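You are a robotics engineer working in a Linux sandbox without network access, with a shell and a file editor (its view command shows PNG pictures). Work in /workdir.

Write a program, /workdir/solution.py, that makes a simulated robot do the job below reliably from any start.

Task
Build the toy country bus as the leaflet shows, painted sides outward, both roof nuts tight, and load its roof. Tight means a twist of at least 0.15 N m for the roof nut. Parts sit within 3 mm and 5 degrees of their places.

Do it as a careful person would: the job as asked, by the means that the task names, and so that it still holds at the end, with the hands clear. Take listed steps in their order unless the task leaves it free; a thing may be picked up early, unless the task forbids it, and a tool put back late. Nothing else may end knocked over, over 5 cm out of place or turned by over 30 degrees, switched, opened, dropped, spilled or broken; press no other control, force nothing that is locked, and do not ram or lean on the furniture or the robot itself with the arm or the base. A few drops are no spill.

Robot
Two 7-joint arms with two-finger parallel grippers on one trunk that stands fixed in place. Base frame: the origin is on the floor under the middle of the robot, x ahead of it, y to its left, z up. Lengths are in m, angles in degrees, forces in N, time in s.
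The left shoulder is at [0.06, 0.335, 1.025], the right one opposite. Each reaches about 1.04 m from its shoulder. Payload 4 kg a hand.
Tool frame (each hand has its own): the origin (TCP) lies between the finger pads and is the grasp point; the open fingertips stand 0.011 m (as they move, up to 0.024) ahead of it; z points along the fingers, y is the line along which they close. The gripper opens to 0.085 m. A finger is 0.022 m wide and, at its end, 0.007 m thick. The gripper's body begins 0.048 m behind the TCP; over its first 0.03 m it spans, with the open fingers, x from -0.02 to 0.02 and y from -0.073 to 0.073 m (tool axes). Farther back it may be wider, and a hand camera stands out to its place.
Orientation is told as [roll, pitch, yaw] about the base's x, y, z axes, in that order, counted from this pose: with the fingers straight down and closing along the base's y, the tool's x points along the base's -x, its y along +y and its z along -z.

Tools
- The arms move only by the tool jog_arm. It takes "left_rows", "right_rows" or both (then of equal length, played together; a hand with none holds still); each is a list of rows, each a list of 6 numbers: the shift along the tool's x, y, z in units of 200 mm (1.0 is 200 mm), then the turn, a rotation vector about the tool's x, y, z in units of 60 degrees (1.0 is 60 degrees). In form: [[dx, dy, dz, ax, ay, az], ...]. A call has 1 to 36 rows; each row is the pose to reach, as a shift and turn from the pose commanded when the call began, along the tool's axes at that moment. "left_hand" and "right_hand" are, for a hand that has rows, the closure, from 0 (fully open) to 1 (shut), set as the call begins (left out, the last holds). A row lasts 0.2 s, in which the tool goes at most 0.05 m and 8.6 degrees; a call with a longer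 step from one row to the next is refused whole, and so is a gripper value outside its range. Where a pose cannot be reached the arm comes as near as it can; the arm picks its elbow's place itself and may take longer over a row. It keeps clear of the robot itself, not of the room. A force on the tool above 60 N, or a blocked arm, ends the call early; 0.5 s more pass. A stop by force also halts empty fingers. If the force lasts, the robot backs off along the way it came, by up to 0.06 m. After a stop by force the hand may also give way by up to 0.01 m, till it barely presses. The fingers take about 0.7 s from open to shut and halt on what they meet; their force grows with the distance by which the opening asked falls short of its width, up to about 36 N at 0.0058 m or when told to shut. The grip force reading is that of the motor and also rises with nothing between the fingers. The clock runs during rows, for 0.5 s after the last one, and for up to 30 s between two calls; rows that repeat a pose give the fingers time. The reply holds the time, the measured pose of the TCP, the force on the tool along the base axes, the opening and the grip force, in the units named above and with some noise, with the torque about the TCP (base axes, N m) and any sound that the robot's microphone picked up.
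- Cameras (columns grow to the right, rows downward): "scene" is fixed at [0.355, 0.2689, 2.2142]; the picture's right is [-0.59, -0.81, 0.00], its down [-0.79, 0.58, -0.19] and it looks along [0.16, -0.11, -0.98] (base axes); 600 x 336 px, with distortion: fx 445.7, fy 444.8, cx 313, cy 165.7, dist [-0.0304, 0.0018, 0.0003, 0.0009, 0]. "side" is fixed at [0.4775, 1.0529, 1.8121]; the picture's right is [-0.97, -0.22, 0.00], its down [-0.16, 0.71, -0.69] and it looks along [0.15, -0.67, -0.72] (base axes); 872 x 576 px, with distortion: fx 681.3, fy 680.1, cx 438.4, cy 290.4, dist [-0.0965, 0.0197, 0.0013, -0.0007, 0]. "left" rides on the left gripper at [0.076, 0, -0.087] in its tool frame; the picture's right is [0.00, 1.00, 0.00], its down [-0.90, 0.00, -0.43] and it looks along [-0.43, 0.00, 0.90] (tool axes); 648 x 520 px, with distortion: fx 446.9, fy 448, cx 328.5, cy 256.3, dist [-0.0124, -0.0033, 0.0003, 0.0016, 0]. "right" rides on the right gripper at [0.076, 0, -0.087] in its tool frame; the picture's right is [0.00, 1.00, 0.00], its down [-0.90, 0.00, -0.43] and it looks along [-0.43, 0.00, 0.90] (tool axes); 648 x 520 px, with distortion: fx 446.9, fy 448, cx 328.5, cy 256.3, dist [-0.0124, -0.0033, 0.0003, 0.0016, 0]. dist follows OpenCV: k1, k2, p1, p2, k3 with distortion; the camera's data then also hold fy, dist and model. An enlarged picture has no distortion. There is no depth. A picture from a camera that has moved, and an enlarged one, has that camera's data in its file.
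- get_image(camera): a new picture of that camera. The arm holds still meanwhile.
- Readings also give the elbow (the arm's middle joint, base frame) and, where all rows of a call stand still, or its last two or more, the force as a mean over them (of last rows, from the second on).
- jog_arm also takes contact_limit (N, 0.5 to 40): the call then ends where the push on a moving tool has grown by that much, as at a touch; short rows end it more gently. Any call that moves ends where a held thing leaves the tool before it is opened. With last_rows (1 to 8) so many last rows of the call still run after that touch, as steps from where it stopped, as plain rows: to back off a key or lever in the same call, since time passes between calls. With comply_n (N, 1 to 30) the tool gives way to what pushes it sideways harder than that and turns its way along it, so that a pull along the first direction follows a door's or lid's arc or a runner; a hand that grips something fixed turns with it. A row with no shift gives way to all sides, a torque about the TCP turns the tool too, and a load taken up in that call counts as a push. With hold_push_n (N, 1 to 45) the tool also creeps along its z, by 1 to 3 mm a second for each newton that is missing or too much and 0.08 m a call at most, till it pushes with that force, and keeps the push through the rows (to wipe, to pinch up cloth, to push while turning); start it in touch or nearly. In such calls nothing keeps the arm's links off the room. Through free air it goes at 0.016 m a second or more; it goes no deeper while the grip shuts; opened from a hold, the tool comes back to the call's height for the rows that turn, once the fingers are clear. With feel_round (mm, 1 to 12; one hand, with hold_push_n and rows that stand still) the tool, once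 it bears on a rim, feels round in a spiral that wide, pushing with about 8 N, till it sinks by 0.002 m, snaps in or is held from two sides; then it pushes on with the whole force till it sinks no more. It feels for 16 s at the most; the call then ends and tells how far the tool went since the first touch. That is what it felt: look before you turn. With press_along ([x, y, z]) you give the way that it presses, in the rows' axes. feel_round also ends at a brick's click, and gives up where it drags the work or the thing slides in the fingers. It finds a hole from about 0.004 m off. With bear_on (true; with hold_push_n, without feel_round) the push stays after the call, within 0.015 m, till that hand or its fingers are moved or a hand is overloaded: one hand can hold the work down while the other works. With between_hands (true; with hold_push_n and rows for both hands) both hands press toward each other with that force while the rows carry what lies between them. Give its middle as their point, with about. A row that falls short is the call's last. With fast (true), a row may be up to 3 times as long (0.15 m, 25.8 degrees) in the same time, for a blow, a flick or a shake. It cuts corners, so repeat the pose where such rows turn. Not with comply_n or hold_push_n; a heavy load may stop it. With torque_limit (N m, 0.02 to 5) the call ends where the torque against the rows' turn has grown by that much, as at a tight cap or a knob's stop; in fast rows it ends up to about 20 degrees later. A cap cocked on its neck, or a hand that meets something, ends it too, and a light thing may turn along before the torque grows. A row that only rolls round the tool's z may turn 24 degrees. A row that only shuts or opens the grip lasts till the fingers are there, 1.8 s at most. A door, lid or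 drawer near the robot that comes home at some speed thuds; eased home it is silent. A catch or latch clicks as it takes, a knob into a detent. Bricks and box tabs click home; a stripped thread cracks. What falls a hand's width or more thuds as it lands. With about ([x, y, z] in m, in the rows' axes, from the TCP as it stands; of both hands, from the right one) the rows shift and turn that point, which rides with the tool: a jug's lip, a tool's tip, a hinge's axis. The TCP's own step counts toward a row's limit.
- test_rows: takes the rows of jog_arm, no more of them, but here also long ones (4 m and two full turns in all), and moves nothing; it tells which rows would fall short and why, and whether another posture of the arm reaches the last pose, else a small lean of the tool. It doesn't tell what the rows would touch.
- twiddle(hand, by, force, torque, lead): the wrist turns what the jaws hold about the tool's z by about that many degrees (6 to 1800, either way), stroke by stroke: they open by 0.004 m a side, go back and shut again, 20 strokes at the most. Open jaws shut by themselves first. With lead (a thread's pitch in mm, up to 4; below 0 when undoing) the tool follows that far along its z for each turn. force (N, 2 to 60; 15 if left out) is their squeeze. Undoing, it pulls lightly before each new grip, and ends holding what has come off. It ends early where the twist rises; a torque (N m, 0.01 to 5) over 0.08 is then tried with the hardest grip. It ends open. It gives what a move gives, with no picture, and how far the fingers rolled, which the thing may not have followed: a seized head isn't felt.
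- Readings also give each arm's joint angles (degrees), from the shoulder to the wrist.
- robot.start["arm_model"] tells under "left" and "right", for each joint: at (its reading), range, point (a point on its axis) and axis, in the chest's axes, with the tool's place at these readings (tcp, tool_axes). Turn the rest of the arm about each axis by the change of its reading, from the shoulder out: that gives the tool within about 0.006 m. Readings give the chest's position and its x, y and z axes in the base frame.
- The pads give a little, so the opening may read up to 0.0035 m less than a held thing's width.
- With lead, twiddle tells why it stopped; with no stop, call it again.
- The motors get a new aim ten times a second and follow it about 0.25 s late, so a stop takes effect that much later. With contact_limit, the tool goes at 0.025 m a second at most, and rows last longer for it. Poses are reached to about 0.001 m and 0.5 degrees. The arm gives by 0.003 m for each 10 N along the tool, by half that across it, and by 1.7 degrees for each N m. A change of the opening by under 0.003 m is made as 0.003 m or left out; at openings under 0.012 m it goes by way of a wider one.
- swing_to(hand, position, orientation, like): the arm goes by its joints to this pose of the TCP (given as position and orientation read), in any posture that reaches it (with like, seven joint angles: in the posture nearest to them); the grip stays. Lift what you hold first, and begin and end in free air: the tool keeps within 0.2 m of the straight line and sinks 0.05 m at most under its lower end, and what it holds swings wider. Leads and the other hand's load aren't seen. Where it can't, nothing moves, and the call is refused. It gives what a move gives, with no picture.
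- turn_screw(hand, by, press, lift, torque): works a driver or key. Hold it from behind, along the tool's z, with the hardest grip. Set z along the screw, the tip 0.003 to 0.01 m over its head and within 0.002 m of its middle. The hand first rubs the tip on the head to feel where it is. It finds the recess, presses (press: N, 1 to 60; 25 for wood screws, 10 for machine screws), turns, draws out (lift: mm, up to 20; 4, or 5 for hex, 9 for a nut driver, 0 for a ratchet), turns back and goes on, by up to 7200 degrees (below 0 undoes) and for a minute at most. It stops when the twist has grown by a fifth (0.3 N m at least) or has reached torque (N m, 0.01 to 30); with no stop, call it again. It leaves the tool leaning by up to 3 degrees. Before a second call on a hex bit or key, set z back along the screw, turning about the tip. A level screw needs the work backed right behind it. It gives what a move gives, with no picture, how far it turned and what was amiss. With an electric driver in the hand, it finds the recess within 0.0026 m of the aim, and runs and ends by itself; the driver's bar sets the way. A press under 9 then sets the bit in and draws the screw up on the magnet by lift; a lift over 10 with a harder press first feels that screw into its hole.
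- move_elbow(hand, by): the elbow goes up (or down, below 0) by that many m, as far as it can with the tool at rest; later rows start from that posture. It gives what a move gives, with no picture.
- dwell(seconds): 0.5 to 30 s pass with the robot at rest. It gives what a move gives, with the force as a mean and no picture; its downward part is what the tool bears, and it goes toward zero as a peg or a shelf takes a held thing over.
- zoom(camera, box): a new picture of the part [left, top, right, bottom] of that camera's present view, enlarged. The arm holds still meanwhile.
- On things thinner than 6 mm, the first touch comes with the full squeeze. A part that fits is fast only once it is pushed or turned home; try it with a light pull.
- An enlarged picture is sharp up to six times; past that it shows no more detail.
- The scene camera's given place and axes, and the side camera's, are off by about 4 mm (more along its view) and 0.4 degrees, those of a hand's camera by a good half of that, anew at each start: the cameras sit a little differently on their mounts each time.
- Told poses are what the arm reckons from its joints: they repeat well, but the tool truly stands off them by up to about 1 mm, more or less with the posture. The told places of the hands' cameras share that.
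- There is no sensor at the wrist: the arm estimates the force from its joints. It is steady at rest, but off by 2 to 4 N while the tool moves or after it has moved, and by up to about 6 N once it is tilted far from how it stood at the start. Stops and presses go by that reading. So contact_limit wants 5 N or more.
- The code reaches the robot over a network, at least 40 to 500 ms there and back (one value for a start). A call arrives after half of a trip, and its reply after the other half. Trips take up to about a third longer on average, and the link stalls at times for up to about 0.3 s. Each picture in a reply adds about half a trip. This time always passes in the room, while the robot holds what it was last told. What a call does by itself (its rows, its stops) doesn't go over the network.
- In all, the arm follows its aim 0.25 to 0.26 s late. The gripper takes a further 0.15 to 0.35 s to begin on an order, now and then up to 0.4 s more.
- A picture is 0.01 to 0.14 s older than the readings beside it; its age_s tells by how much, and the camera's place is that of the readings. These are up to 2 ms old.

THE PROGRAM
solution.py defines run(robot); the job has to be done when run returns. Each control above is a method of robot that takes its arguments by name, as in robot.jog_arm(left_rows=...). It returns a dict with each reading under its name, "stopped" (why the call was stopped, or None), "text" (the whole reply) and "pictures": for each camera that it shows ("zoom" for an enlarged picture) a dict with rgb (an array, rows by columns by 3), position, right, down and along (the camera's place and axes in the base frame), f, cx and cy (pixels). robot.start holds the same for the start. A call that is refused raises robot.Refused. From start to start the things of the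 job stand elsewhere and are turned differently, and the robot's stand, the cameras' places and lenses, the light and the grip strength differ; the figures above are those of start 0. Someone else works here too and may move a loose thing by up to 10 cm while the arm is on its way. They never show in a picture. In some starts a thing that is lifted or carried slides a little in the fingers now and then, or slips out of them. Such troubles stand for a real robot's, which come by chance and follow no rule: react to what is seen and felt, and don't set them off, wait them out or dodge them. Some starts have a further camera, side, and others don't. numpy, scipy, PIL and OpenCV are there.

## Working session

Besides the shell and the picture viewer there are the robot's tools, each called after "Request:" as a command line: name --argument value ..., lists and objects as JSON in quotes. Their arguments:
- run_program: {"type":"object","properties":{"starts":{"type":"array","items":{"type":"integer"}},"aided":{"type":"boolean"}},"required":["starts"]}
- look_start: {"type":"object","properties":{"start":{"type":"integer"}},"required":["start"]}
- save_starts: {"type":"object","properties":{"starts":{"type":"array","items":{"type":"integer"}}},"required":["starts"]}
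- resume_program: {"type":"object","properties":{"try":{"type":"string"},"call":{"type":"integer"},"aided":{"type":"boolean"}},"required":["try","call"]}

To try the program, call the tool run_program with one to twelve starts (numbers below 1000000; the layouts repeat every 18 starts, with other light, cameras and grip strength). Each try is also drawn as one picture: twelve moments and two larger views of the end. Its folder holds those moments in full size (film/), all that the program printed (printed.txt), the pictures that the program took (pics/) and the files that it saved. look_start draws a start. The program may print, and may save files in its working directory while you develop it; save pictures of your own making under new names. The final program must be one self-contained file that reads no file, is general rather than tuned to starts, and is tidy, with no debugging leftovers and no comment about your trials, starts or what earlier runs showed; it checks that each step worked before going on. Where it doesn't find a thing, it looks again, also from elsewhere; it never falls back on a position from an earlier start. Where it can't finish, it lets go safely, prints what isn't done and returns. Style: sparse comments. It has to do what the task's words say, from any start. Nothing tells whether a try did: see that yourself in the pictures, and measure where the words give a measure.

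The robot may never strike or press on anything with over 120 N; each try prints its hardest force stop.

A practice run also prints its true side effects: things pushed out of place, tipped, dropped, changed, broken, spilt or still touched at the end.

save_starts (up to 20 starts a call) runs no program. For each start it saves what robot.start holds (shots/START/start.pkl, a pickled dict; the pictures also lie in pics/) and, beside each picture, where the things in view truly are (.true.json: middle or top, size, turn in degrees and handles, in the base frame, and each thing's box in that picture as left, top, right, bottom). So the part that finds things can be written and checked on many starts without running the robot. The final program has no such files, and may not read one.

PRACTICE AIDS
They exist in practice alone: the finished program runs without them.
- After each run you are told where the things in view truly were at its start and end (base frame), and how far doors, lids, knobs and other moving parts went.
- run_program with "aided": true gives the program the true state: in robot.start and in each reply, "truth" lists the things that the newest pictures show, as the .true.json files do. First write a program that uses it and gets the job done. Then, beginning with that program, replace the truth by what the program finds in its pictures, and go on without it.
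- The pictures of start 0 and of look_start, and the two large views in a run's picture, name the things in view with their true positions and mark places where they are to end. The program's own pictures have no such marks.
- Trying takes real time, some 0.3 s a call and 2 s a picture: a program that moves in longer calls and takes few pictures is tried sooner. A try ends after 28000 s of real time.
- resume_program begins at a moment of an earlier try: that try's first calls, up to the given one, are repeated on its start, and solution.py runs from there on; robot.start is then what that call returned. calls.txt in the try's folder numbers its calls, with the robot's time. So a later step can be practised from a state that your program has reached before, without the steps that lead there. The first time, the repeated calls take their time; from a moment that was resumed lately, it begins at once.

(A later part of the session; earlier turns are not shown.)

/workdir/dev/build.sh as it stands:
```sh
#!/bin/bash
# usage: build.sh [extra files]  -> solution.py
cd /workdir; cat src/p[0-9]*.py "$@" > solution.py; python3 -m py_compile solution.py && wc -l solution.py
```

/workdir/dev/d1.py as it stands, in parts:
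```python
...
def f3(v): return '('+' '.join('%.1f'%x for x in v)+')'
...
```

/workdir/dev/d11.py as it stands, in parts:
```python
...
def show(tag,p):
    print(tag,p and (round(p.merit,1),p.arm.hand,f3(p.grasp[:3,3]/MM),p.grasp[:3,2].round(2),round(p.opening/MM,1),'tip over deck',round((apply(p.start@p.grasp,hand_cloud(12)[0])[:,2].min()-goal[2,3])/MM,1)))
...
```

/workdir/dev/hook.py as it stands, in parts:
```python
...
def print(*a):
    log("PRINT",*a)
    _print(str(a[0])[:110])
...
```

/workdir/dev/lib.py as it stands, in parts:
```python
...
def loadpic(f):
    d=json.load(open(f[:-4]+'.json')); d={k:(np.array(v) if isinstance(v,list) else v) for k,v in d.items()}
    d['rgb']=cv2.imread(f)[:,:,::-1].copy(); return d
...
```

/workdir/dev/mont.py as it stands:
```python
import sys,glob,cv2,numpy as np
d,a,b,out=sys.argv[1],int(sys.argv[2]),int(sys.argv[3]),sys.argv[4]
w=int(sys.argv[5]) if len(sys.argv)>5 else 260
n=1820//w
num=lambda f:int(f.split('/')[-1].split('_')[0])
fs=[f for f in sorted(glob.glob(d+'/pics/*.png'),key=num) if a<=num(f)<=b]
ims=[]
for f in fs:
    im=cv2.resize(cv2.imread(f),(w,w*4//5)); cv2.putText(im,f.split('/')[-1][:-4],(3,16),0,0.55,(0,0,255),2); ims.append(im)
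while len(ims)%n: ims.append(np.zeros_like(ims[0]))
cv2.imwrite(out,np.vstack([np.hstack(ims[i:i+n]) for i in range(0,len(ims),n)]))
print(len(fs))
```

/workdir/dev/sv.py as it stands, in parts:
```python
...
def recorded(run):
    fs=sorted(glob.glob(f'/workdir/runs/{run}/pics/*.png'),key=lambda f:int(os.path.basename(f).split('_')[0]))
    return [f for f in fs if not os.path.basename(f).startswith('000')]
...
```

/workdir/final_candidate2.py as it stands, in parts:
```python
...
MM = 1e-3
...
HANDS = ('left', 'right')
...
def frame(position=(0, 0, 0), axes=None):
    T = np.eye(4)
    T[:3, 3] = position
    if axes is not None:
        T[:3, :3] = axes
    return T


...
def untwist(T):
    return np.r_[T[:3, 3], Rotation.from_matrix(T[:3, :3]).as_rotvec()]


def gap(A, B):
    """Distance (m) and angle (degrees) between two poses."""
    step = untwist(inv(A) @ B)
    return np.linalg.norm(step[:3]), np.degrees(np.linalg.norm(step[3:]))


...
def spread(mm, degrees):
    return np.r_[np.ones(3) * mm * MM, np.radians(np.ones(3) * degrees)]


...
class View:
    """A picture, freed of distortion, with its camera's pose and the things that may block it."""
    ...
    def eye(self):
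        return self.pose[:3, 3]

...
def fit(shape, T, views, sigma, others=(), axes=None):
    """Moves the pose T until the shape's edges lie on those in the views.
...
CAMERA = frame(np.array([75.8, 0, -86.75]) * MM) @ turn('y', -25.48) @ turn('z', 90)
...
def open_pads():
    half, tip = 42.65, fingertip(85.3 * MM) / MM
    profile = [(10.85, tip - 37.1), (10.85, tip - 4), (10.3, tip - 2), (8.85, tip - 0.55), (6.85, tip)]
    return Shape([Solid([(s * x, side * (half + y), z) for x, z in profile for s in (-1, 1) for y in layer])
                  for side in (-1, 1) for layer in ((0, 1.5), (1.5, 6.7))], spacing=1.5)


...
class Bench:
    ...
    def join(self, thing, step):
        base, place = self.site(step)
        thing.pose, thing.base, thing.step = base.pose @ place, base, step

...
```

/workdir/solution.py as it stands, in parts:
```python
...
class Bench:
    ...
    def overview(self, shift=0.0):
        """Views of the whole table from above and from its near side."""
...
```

View /workdir/runs/049_start550/film.png

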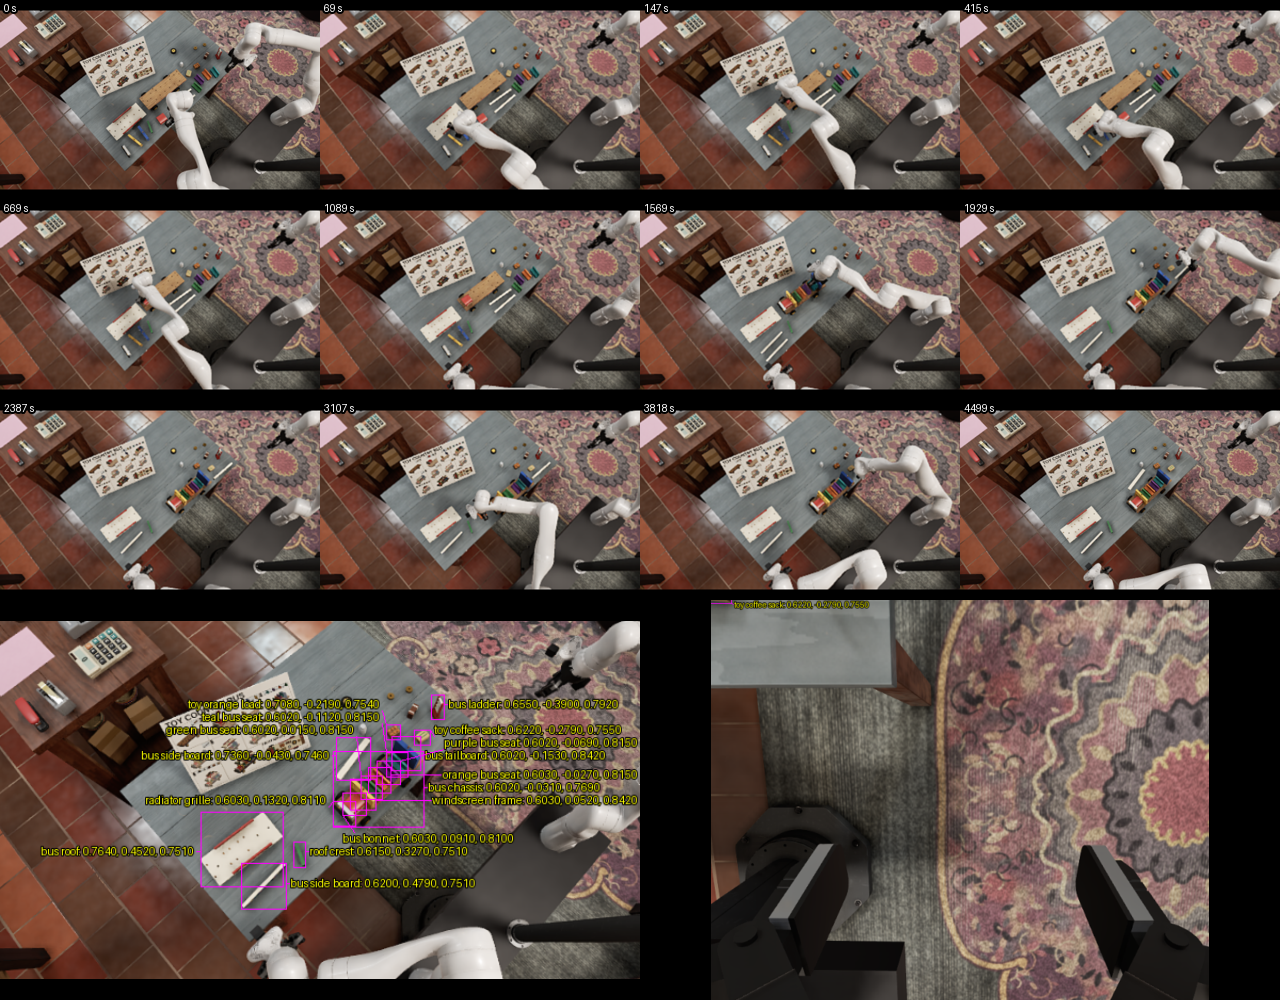

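```bash
cd /workdir; export OMP_NUM_THREADS=1 OPENBLAS_NUM_THREADS=1; cat src/p4_arm.py; python dev/mont.py runs/049_start550 1 66 /tmp/m.png 364; cat runs/049_start550/pics/035_left.json; ls -la --time-style=full-iso runs/049_start551/film.png runs/049_start550/film.png runs/049_start546/film.png
```

```text
# ---------------------------------------------------------------- the arms

DOWN = np.diag([-1.0, 1.0, -1.0, 1.0])
CAMERA = frame(np.array([75.8, 0, -86.75]) * MM) @ turn('y', -25.48) @ turn('z', 90)
WIDE = 85 * MM
ROW = (49 * MM, 8.4)
UPPER_ARM, FOREARM, WRIST = 0.4208, 0.3143, 0.3095
STRETCH = UPPER_ARM + FOREARM - 5 * MM


class Trouble(Exception):
    """A step that did not work out."""


def tool_pose(position, yaw, lean=(0, 0)):
    """The hand pointing down, rolled by yaw, then tipped by a level rotation vector (degrees)."""
    return twist(np.r_[position, np.radians(lean), 0]) @ turn('z', yaw) @ DOWN


def fingertip(width):
    """How far the fingertips stand ahead of the TCP at this opening."""
    return np.sqrt((57.15 * MM) ** 2 - (width / 2 - 5 * MM) ** 2) - 32.5 * MM


def open_pads():
    half, tip = 42.65, fingertip(85.3 * MM) / MM
    profile = [(10.85, tip - 37.1), (10.85, tip - 4), (10.3, tip - 2), (8.85, tip - 0.55), (6.85, tip)]
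    return Shape([Solid([(s * x, side * (half + y), z) for x, z in profile for s in (-1, 1) for y in layer])
                  for side in (-1, 1) for layer in ((0, 1.5), (1.5, 6.7))], spacing=1.5)


@functools.lru_cache(None)
def gripper(millimetres):
    """The hand's solids in the tool frame at an opening."""
    h, t = millimetres / 2, fingertip(millimetres * MM) / MM
    links = [(11.0, [(h, t), (h + 7, t), (h + 7, t - 37.5), (h, t - 37.5)]),
             (7.5, [(h + 6, t - 6), (h + 13.5, t - 15), (h + 13.5, t - 38), (h + 6, t - 38)]),
             (14.5, [(h + 6, t - 36), (h + 15, t - 33), (h + 33, t - 41), (h + 33, t - 56), (h + 3, t - 50)]),
             (15.0, [(h + 34, t - 42), (h + 20, t - 50), (45, -96), (68, -96), (max(66, h + 34), -68)]),
             (19.5, [(h + 2, t - 38), (h + 15, t - 38), (h + 15, t - 52), (22, -90), (4, -90), (h + 1, t - 48)])]
    fingers = [Solid([(s * x, side * y, z) for y, z in profile for s in (-1, 1)])
               for x, profile in links for side in (-1, 1)]
    camera = Solid([(x, y, z) for x, z in ((58, -93), (88, -80), (104, -110), (85, -140), (30, -140)) for y in (-19, 19)])
    return Shape(fingers + [
        box(22, 40, (-100, -47)), lathe((0, 0), [(-140, 41), (-76, 41)]), box((-58, -28), 19, (-126, -81)), camera,
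        lathe((0, 0), [(-360, 50), (-140, 50)]), box((0, 90), 48, (-200, -133))], spacing=1000)


class Arm:
    def __init__(self, robot, hand):
        self.robot, self.hand = robot, hand
        self.side = 1 if hand == 'left' else -1
        self.shoulder = np.array(robot.start['chest position']) + robot.start['arm_model'][hand]['point'][1]
        self.note(robot.start)
        self.aim, self.readings = self.pose, 1
        self.mount, self.bias = np.eye(4), np.eye(4)
        self.held, self.span = None, None
        self.grip = self.first_grip = None

    def note(self, reply):
        turned = Rotation.from_euler('xyz', reply[f'{self.hand}_orientation'], degrees=True)
        self.pose = frame(reply[f'{self.hand}_position'], turned.as_matrix()) @ DOWN
        self.width = reply[f'{self.hand}_gripper_width']
        self.bend, self.roll = reply[f'{self.hand}_joint angles'][5:]

    def command(self, control, **arguments):
        try:
            reply = getattr(self.robot, control)(**arguments)
        except self.robot.Refused as refusal:
            raise Trouble(f'the {self.hand} arm refused: {refusal}')
        self.note(reply)
        return reply

    @property
    def tool(self):
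        """The tool's pose as the camera's data tell it, which differs a little from the readings."""
        return self.pose @ self.bias

    def attitude(self, T):
        """The yaw and lean that tool_pose takes, with the yaw within the last joint's travel."""
        axis = np.cross(-UP, T[:3, 2])
        lean = unit(axis) * np.arctan2(np.linalg.norm(axis), -T[2, 2])
        middle = 180 + self.bearing(T) - (self.side * self.roll if T is self.aim else 0)
        yaw = yaw_of(twist(np.r_[0, 0, 0, -lean]) @ T @ DOWN)
        return middle + wrap(yaw - middle), np.degrees(lean[:2])

    def bearing(self, T):
        x, y, _ = T[:3, 3] - WRIST * T[:3, 2] - self.shoulder
        return np.degrees(np.arctan2(y, x))

    def slack(self, T):
        """How far the pose lies within this arm's reach (m); below zero it is out of reach."""
        reach = T[:3, 3] - WRIST * T[:3, 2] - self.shoulder
        distance = np.linalg.norm(reach)
        slack = STRETCH - distance
        if slack < 0:
            return slack
        ahead = reach / distance
        along = (UPPER_ARM ** 2 - FOREARM ** 2 + distance ** 2) / (2 * distance)
        elbow = along * ahead + np.sqrt(max(UPPER_ARM ** 2 - along ** 2, 0)) * unit(UP - ahead[2] * ahead)
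        bend = np.degrees(np.arccos(np.clip(unit(reach - elbow) @ T[:3, 2], -1, 1)))
        roll = abs(self.attitude(T)[0] - 180 - self.bearing(T))
        return min(slack, (110 - bend) * 3 * MM, (135 - roll) * 3 * MM, distance - 0.33)

    def ease(self, T):
        """The slack at a pose and at the height that it is entered from."""
        slack = self.slack(raised(T, 30 * MM))
        return min(slack, self.slack(T)) if slack > -15 * MM else slack

    def within(self, T):
        """The pose, drawn level toward the shoulder if it is too far off."""
        reach = T[:3, 3] - WRIST * T[:3, 2] - self.shoulder
        level = np.sqrt(max(STRETCH ** 2 - reach[2] ** 2, 0))
        return frame(unit(reach * (1, 1, 0)) * min(0, level - np.hypot(*reach[:2]))) @ T

    def viewpoint(self, eye, target):
        """The easiest pose that puts the camera at eye, looking at the target."""
        along = unit(np.subtract(target, eye))
        right = unit(np.cross(along, (1, 0, 0.01)))
        camera = frame(eye, np.c_[right, np.cross(along, right), along])
        poses = [camera @ turn('z', roll) @ inv(CAMERA) for roll in range(0, 360, 15)]
        return max(poses, key=lambda T: min(self.slack(T), 30 * MM) + 0.002 * T[0, 0] - 0.03 * T[2, 2])

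    def line(self, start, goal, step=45 * MM):
        """Poses from one to the other in steps that a row can take.

        From one strong lean to another the hand goes by way of upright, else the wrist may flip over."""
        (yaw0, lean0), (yaw1, lean1) = self.attitude(start), self.attitude(goal)
        out, back, across = np.linalg.norm([lean0, lean1, lean1 - lean0], axis=1)
        upright_at = out / (out + back) if max(out, back) > 35 and min(out, back, across / 3) > 8 else None
        swing = np.hypot(yaw1 - yaw0, out + back if upright_at else across)
        shift = goal[:3, 3] - start[:3, 3]
        count = int(max(np.linalg.norm(shift) / step, swing / 7.5)) + 1
        knots, leans = ((0, upright_at, 1), (lean0, (0, 0), lean1)) if upright_at else ((0, 1), (lean0, lean1))
        return [tool_pose(start[:3, 3] + s * shift, yaw0 + s * (yaw1 - yaw0), [np.interp(s, knots, part) for part in zip(*leans)])
                for s in np.arange(1, count + 1) / count]

    def follow(self, poses, opening=None, **options):
        """Runs through the poses. Returns why it ended early, or None."""
        if opening is not None:
            options[f'{self.hand}_hand'] = float(np.clip(1 - opening / WIDE, 0, 1))
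        count = next((k for k, T in enumerate(poses) if k == 36 or (k and gap(self.aim, T)[1] > 165)), len(poses))
        rows = [(untwist(inv(self.aim) @ T) / np.repeat([0.2, np.pi / 3], 3)).tolist() for T in poses[:count]]
        reply = self.command('jog_arm', **{f'{self.hand}_rows': rows}, **options)
        stopped = reply['stopped'] or ('out of reach' if 'out of reach' in reply['text'] else None)
        if stopped:
            self.aim, self.readings = self.pose, 0
            return stopped
        self.aim = poses[count - 1]
        return self.follow(poses[count:], **options) if count < len(poses) else None

    def glide(self, goal, opening=None, step=45 * MM, **options):
        poses = [self.aim]
        for T in map(self.within, self.line(self.aim, goal @ inv(self.bias), step)):
            last, count = poses[-1], int(max(np.divide(gap(poses[-1], T), ROW))) + 1
            poses += [last @ twist(untwist(inv(last) @ T) * k / count) for k in range(1, count)] + [T]
        return self.follow(poses[1:], opening, **options)

    def settle(self):
        """In free air, draws the reckoned command toward the readings; a stop leaves it unsure."""
        self.readings += 1
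        self.aim = self.aim @ twist(untwist(inv(self.aim) @ self.pose) * max(0.15, 1 / (self.readings + 0.3)))

    def jaws(self, opening):
        self.follow([self.aim], opening)
        return self.width

    def grips(self):
        return self.width > max(self.span - 5 * MM, 1.5 * MM)

    def tighten(self, torque, pitch):
        """Turns what stands between the jaws clockwise: by how much, and whether the twist rose to the torque."""
        reply = self.command('twiddle', hand=self.hand, by=1800, force=15, torque=torque, lead=pitch / MM)
        self.aim, self.readings = self.pose, 0
        return reply['fingers rolled'], 'rose to the torque' in (reply['stopped'] or '')

    def unwind(self):
        """Swings the arm into the posture that it had at the start; the hand comes back to its pose."""
        angles = Rotation.from_matrix((self.aim @ DOWN)[:3, :3]).as_euler('xyz', degrees=True)
        self.command('swing_to', hand=self.hand, position=self.aim[:3, 3].tolist(), orientation=angles.tolist(),
                     like=list(self.robot.start['arm_model'][self.hand]['at']))
        self.aim, self.readings = self.pose, 0

    def picture(self):
        return self.robot.get_image(camera=self.hand)['pictures'][self.hand]

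    def view(self, picture):
        """The picture as a view that knows where this hand was."""
        view = View(picture, self.mount)
        view.tool = view.told @ inv(CAMERA)
        view.blockers = [(Shape(gripper(round(self.width / MM)).body[:10], spacing=1000), view.tool)]
        return view

    def look(self):
        view = self.view(self.picture())
        self.bias = inv(self.pose) @ view.tool
        return view

    def calibrate(self, pictures):
        """Finds how the camera sits on its mount from where the open fingers show."""
        views = [View(picture) for picture in pictures]
        for view in views:
            view.pose = CAMERA
        shift = fit(open_pads(), np.eye(4), views, spread(1.9, 0.2)).pose
        self.mount = inv(CAMERA) @ inv(shift) @ CAMERA
18
{"position": [0.658, 0.2218, 0.9007], "right": [-0.15, -0.9887, -0.0009], "down": [-0.9268, 0.1403, 0.3484], "along": [-0.3443, 0.0531, -0.9373], "f": 446.9, "cx": 328.5, "cy": 256.3, "fy": 448.0, "dist": [-0.0124, -0.0033, 0.0003, 0.0016, 0], "model": "radial", "age_s": 0.028}-rw-r--r-- 1 agent agent 1749267 1970-01-01 00:00:00.000000000 +0000 runs/049_start546/film.png
-rw-r--r-- 1 agent agent 1814697 1970-01-01 00:00:00.000000000 +0000 runs/049_start550/film.png
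-rw-r--r-- 1 agent agent 1584502 1970-01-01 00:00:00.000000000 +0000 runs/049_start551/film.png
```

View /tmp/m.png

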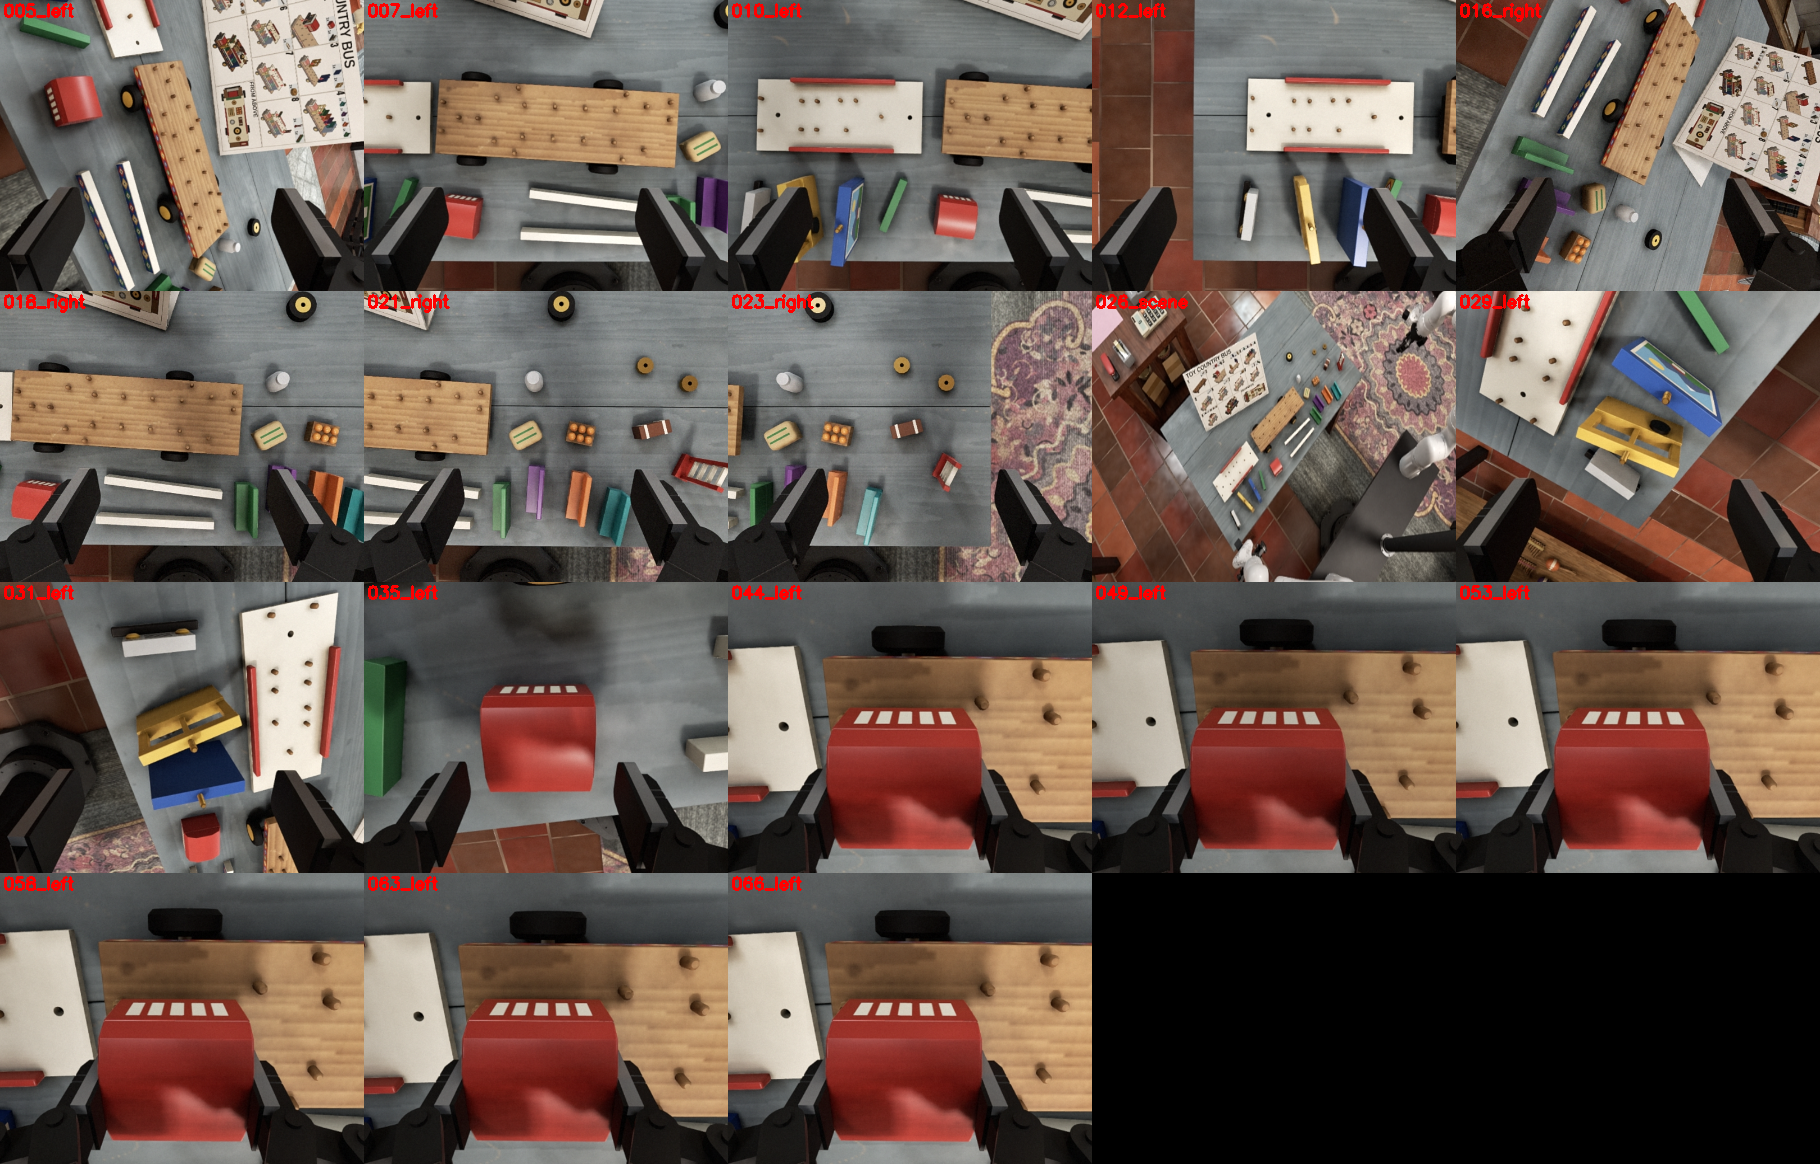

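```bash
cd /workdir/dev; export OMP_NUM_THREADS=1 OPENBLAS_NUM_THREADS=1; cat > cal.py <<'EOF'
from sv import *
def padviews(run,h):
    fs=[f for f in recorded(run)[:8] if h in f.split('/')[-1]]
    views=[View(loadpic(f)) for f in fs]
    for v in views: v.pose=CAMERA
    return views
def tw(T): v=untwist(T); return f3(v[:3]/MM)+'('+' '.join('%.2f'%x for x in np.degrees(v[3:]))+')'
if __name__=='__main__':
  P=open_pads()
  for run in sys.argv[1:]:
    o=run
    for h in HANDS:
        views=padviews(run,h)
        a=fit(P,np.eye(4),views,spread(1.9,0.2))
        b=fit(P,a.pose,views,spread(1.9,0.2))
        o+=f' | {h[0]} q{a.quality:.2f} {tw(a.pose)} again q{b.quality:.2f} {gap(a.pose,b.pose)[0]/MM:.1f}'
    print(o,flush=True)
EOF
ls ../runs | grep -E "^04[34589]" > /tmp/rl.txt
(head -15 /tmp/rl.txt | xargs timeout 100 python cal.py > /tmp/lf1.txt 2>&1 &) ; tail -n +16 /tmp/rl.txt | xargs timeout 100 python cal.py > /tmp/lf2.txt 2>&1; sleep 1; cat /tmp/lf1.txt /tmp/lf2.txt
```

```text
043_start522 | l q0.91 (-0.9 0.3 -0.3)(0.19 0.05 -0.09) again q0.91 0.0 | r q0.94 (1.4 0.9 -3.1)(-0.12 0.06 0.07) again q0.94 0.0
043_start523 | l q0.95 (1.8 1.6 -2.2)(-0.08 -0.04 0.12) again q0.95 0.0 | r q0.94 (1.4 -0.6 -0.3)(0.02 -0.01 0.08) again q0.94 0.0
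043_start524 | l q0.93 (1.0 -0.6 -3.6)(-0.04 0.04 0.05) again q0.93 0.0 | r q0.93 (3.1 -1.9 -3.6)(0.01 0.04 -0.03) again q0.93 0.0
043_start525 | l q0.93 (0.7 -0.3 1.9)(-0.09 -0.03 0.14) again q0.93 0.0 | r q0.94 (-2.7 -0.7 0.3)(0.05 -0.06 0.05) again q0.94 0.0
043_start526 | l q0.92 (-1.0 -2.5 2.4)(-0.10 0.01 0.06) again q0.93 0.0 | r q0.92 (-2.8 -2.6 0.7)(0.05 -0.01 -0.07) again q0.92 0.0
044_start527 | l q0.93 (2.6 -3.3 -4.0)(0.08 -0.07 0.03) again q0.93 0.0 | r q0.91 (1.4 1.1 1.4)(-0.05 0.09 0.11) again q0.91 0.0
044_start528 | l q0.91 (-0.0 0.8 1.3)(-0.06 -0.04 0.03) again q0.91 0.0 | r q0.91 (-2.3 1.6 2.4)(-0.16 0.03 0.02) again q0.92 0.0
044_start529 | l q0.92 (0.7 3.0 -0.2)(-0.04 -0.07 0.07) again q0.91 0.0 | r q0.95 (0.6 -1.1 0.8)(0.04 -0.01 0.06) again q0.95 0.0
044_start530 | l q0.89 (0.0 1.0 2.9)(0.07 0.02 -0.03) again q0.89 0.0 | r q0.92 (1.0 -0.8 0.5)(-0.03 -0.01 -0.07) again q0.92 0.0
044_start531 | l q0.94 (2.9 1.1 1.9)(-0.06 0.15 0.13) again q0.94 0.0 | r q0.91 (-0.4 -2.0 2.0)(0.00 0.01 0.04) again q0.91 0.0
044_start532 | l q0.93 (-1.5 1.7 7.0)(0.06 -0.06 0.00) again q0.93 0.0 | r q0.90 (1.1 -1.3 -0.1)(0.14 0.02 0.02) again q0.90 0.0
045_start533 | l q0.91 (-0.6 -0.8 2.1)(0.13 -0.03 -0.06) again q0.91 0.0 | r q0.92 (2.7 2.3 -1.0)(0.06 -0.00 0.03) again q0.92 0.0
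045_start534 | l q0.93 (-2.6 -2.5 1.3)(0.21 -0.04 -0.17) again q0.93 0.0 | r q0.93 (-1.1 0.7 2.1)(-0.02 0.01 0.03) again q0.93 0.0
045_start535 | l q0.90 (-1.1 0.4 3.1)(-0.00 -0.01 0.04) again q0.90 0.0 | r q0.91 (0.2 1.1 1.6)(-0.06 0.02 0.01) again q0.90 0.0
045_start536 | l q0.93 (0.7 0.9 4.5)(0.08 -0.04 -0.03) again q0.93 0.0 | r q0.93 (3.4 -1.5 -1.9)(0.05 -0.07 0.03) again q0.93 0.0
045_start537 | l q0.92 (1.5 -1.5 -2.8)(-0.07 -0.04 0.09) again q0.92 0.0 | r q0.92 (-1.9 -0.4 -3.0)(0.05 -0.07 -0.05) again q0.92 0.0
045_start538 | l q0.95 (0.8 -3.2 -1.3)(-0.01 0.01 0.03) again q0.95 0.0 | r q0.91 (2.0 1.6 3.0)(0.00 -0.01 -0.05) again q0.91 0.0
045_start539 | l q0.92 (0.5 0.3 -2.3)(-0.07 0.02 0.15) again q0.92 0.0 | r q0.96 (0.8 -0.0 -4.5)(0.11 0.01 -0.10) again q0.96 0.0
048_start540 | l q0.92 (-0.5 -0.1 2.5)(0.04 0.02 0.02) again q0.92 0.0 | r q0.92 (1.0 3.6 5.2)(-0.05 0.03 0.07) again q0.92 0.0
048_start541 | l q0.94 (1.3 0.6 -2.5)(-0.06 0.01 0.10) again q0.94 0.0 | r q0.92 (2.4 0.4 1.9)(-0.20 -0.02 0.05) again q0.92 0.0
048_start542 | l q0.91 (-4.0 0.6 3.4)(-0.18 0.02 0.20) again q0.91 0.0 | r q0.91 (0.5 -1.1 0.4)(0.00 0.02 -0.03) again q0.91 0.0
048_start543 | l q0.94 (0.5 -2.5 -1.7)(0.02 0.01 0.07) again q0.94 0.0 | r q0.91 (-0.4 0.7 0.3)(0.03 0.02 -0.02) again q0.91 0.0
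048_start544 | l q0.92 (1.6 4.1 1.5)(0.19 0.03 -0.13) again q0.92 0.0 | r q0.93 (-0.2 0.5 -0.0)(0.13 -0.02 -0.06) again q0.93 0.0
048_start545 | l q0.93 (2.5 -1.2 -3.9)(0.05 0.03 -0.06) again q0.93 0.0 | r q0.92 (-3.5 -1.1 2.4)(-0.04 0.02 0.04) again q0.92 0.0
049_start546 | l q0.94 (0.4 3.2 -1.1)(-0.12 0.02 0.09) again q0.94 0.0 | r q0.92 (0.5 0.5 -0.3)(0.05 -0.01 0.11) again q0.92 0.0
049_start547 | l q0.94 (0.1 -1.5 1.5)(0.11 -0.02 -0.11) again q0.94 0.0 | r q0.94 (3.4 2.5 -1.3)(-0.00 -0.03 -0.06) again q0.93 0.0
049_start548 | l q0.92 (0.5 1.4 2.3)(0.14 -0.05 -0.12) again q0.92 0.0 | r q0.94 (0.4 -2.0 -2.5)(0.14 -0.06 -0.00) again q0.94 0.0
049_start549 | l q0.95 (3.4 -1.5 -6.2)(-0.00 -0.07 0.02) again q0.95 0.0 | r q0.92 (0.0 -0.9 1.5)(0.03 -0.00 -0.04) again q0.92 0.0
049_start550 | l q0.69 (3.7 -3.3 0.7)(-0.09 -0.02 0.09) again q0.75 3.2 | r q0.94 (-0.5 -0.8 5.4)(-0.15 0.12 0.12) again q0.94 0.0
049_start551 | l q0.90 (-1.9 1.6 1.6)(-0.09 0.01 0.04) again q0.90 0.0 | r q0.93 (0.3 -2.3 1.6)(0.16 -0.01 0.03) again q0.93 0.0
```

```bash
cd /workdir/dev; export OMP_NUM_THREADS=1 OPENBLAS_NUM_THREADS=1; cat > cal2.py <<'EOF'
from cal import *
P=open_pads()
for run,h in zip(sys.argv[1::2],sys.argv[2::2]):
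    views=padviews(run,h); t0=time.time()
    fits=sorted((fit(P,frame(np.array(s)*MM),views,spread(1.9,0.2)) for s in itertools.product((0,-5,5),repeat=3)),key=lambda f:-f.quality)
    print(run,h,f'{time.time()-t0:.0f}s hits',sum(gap(f.pose,fits[0].pose)[0]<0.6*MM for f in fits))
    for f in fits[:3]+[f for f in fits if gap(f.pose,fits[0].pose)[0]>=0.6*MM][:3]: print(f'   q{f.quality:.3f} e{f.extent:.0f}',tw(f.pose))
EOF
(python cal2.py 044_start532 left 049_start549 left > /tmp/a.txt &) ; python cal2.py 049_start550 left 044_start530 left; sleep 1; cat /tmp/a.txt
```

```text
049_start550 left 5s hits 4
   q0.963 e1272 (3.7 -3.3 -8.2)(-0.11 0.02 0.15)
   q0.962 e1272 (3.7 -3.3 -8.2)(-0.11 0.02 0.15)
   q0.962 e1272 (3.7 -3.3 -8.2)(-0.11 0.02 0.15)
   q0.750 e1464 (3.7 -3.3 -2.4)(-0.05 -0.01 0.04)
   q0.716 e1464 (3.7 -3.3 -0.6)(-0.10 -0.00 0.10)
   q0.711 e1464 (3.7 -3.3 -0.6)(-0.09 0.00 0.10)
044_start530 left 5s hits 11
   q0.894 e1464 (0.0 1.0 2.9)(0.07 0.02 -0.03)
   q0.893 e1464 (0.0 1.0 2.9)(0.07 0.02 -0.03)
   q0.893 e1464 (0.0 1.0 2.9)(0.07 0.02 -0.03)
   q0.784 e1464 (0.0 1.1 5.1)(0.02 0.01 0.01)
   q0.749 e1400 (0.0 1.1 -1.9)(0.02 0.05 0.01)
   q0.749 e1400 (0.0 1.1 -1.9)(0.03 0.05 0.05)
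044_start532 left 5s hits 7
   q0.933 e1464 (-1.5 1.7 7.0)(0.06 -0.06 0.01)
   q0.933 e1464 (-1.5 1.7 7.0)(0.05 -0.06 0.00)
   q0.933 e1464 (-1.5 1.7 7.0)(0.06 -0.06 0.00)
   q0.828 e1464 (-1.5 1.7 4.5)(0.03 -0.01 0.02)
   q0.804 e1464 (-1.4 1.7 3.1)(0.01 -0.03 0.03)
   q0.804 e1464 (-1.5 1.7 3.1)(0.01 -0.03 0.03)
049_start549 left 5s hits 8
   q0.954 e1328 (3.4 -1.5 -6.2)(-0.00 -0.07 0.02)
   q0.954 e1328 (3.4 -1.5 -6.2)(-0.00 -0.07 0.02)
   q0.953 e1328 (3.4 -1.5 -6.2)(-0.00 -0.06 0.02)
   q0.659 e1464 (3.4 -1.5 0.0)(0.04 -0.03 -0.06)
   q0.638 e1368 (-1.3 -5.0 -2.1)(0.01 -0.01 0.08)
   q0.629 e1464 (3.4 -1.5 2.3)(0.07 -0.05 -0.04)
```

```bash
cd /workdir; export OMP_NUM_THREADS=1 OPENBLAS_NUM_THREADS=1; cp -r src dev/src_049; python - <<'EOF'
p='src/p4_arm.py'; s=open(p).read()
old='''        shift = fit(open_pads(), np.eye(4), views, spread(1.9, 0.2)).pose
        self.mount = inv(CAMERA) @ inv(shift) @ CAMERA
'''
new='''        pads = open_pads()
        for shifts in ([(0, 0, 0)], itertools.product((-4, 0, 4), (-4, 0, 4), range(-12, 13, 3))):
            fits = (fit(pads, frame(np.multiply(shift, MM)), views, spread(1.9, 0.2)) for shift in shifts)
            T, quality, _ = max(fits, key=lambda found: found.quality)
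            if quality > 0.88:
                break
        self.mount = inv(CAMERA) @ inv(T) @ CAMERA
'''
assert old in s
s=s.replace(old,new).replace('''"""Finds how the camera sits on its mount from where the open fingers show."""''','''"""Finds how the camera sits on its mount from where the open fingers show; after a poor fit it tries wider."""''')
open(p,'w').write(s)
EOF
cd dev; python - <<'EOF'
from cal import *
for run in ('049_start550','049_start551'):
    b=Rep(run); t0=time.time(); b.overview(0.0)
    print(run,[tw(inv(CAMERA@a.mount@inv(CAMERA))) for a in b.arms],round(time.time()-t0))
EOF
cd ..; dev/build.sh; md5sum solution.py; cp solution.py final_candidate3.py; grep -n -E "open\(|pickle|imwrite|/workdir" solution.py
```

```text
049_start550 ['(3.7 -3.3 -8.2)(-0.11 0.02 0.15)', '(-0.5 -0.8 5.4)(-0.15 0.12 0.12)'] 15
049_start551 ['(-1.9 1.6 1.6)(-0.09 0.01 0.04)', '(0.3 -2.3 1.6)(0.16 -0.01 0.03)'] 1
2050 solution.py
168d34b682b599cfde27cb85d3e9ce23  solution.py
```

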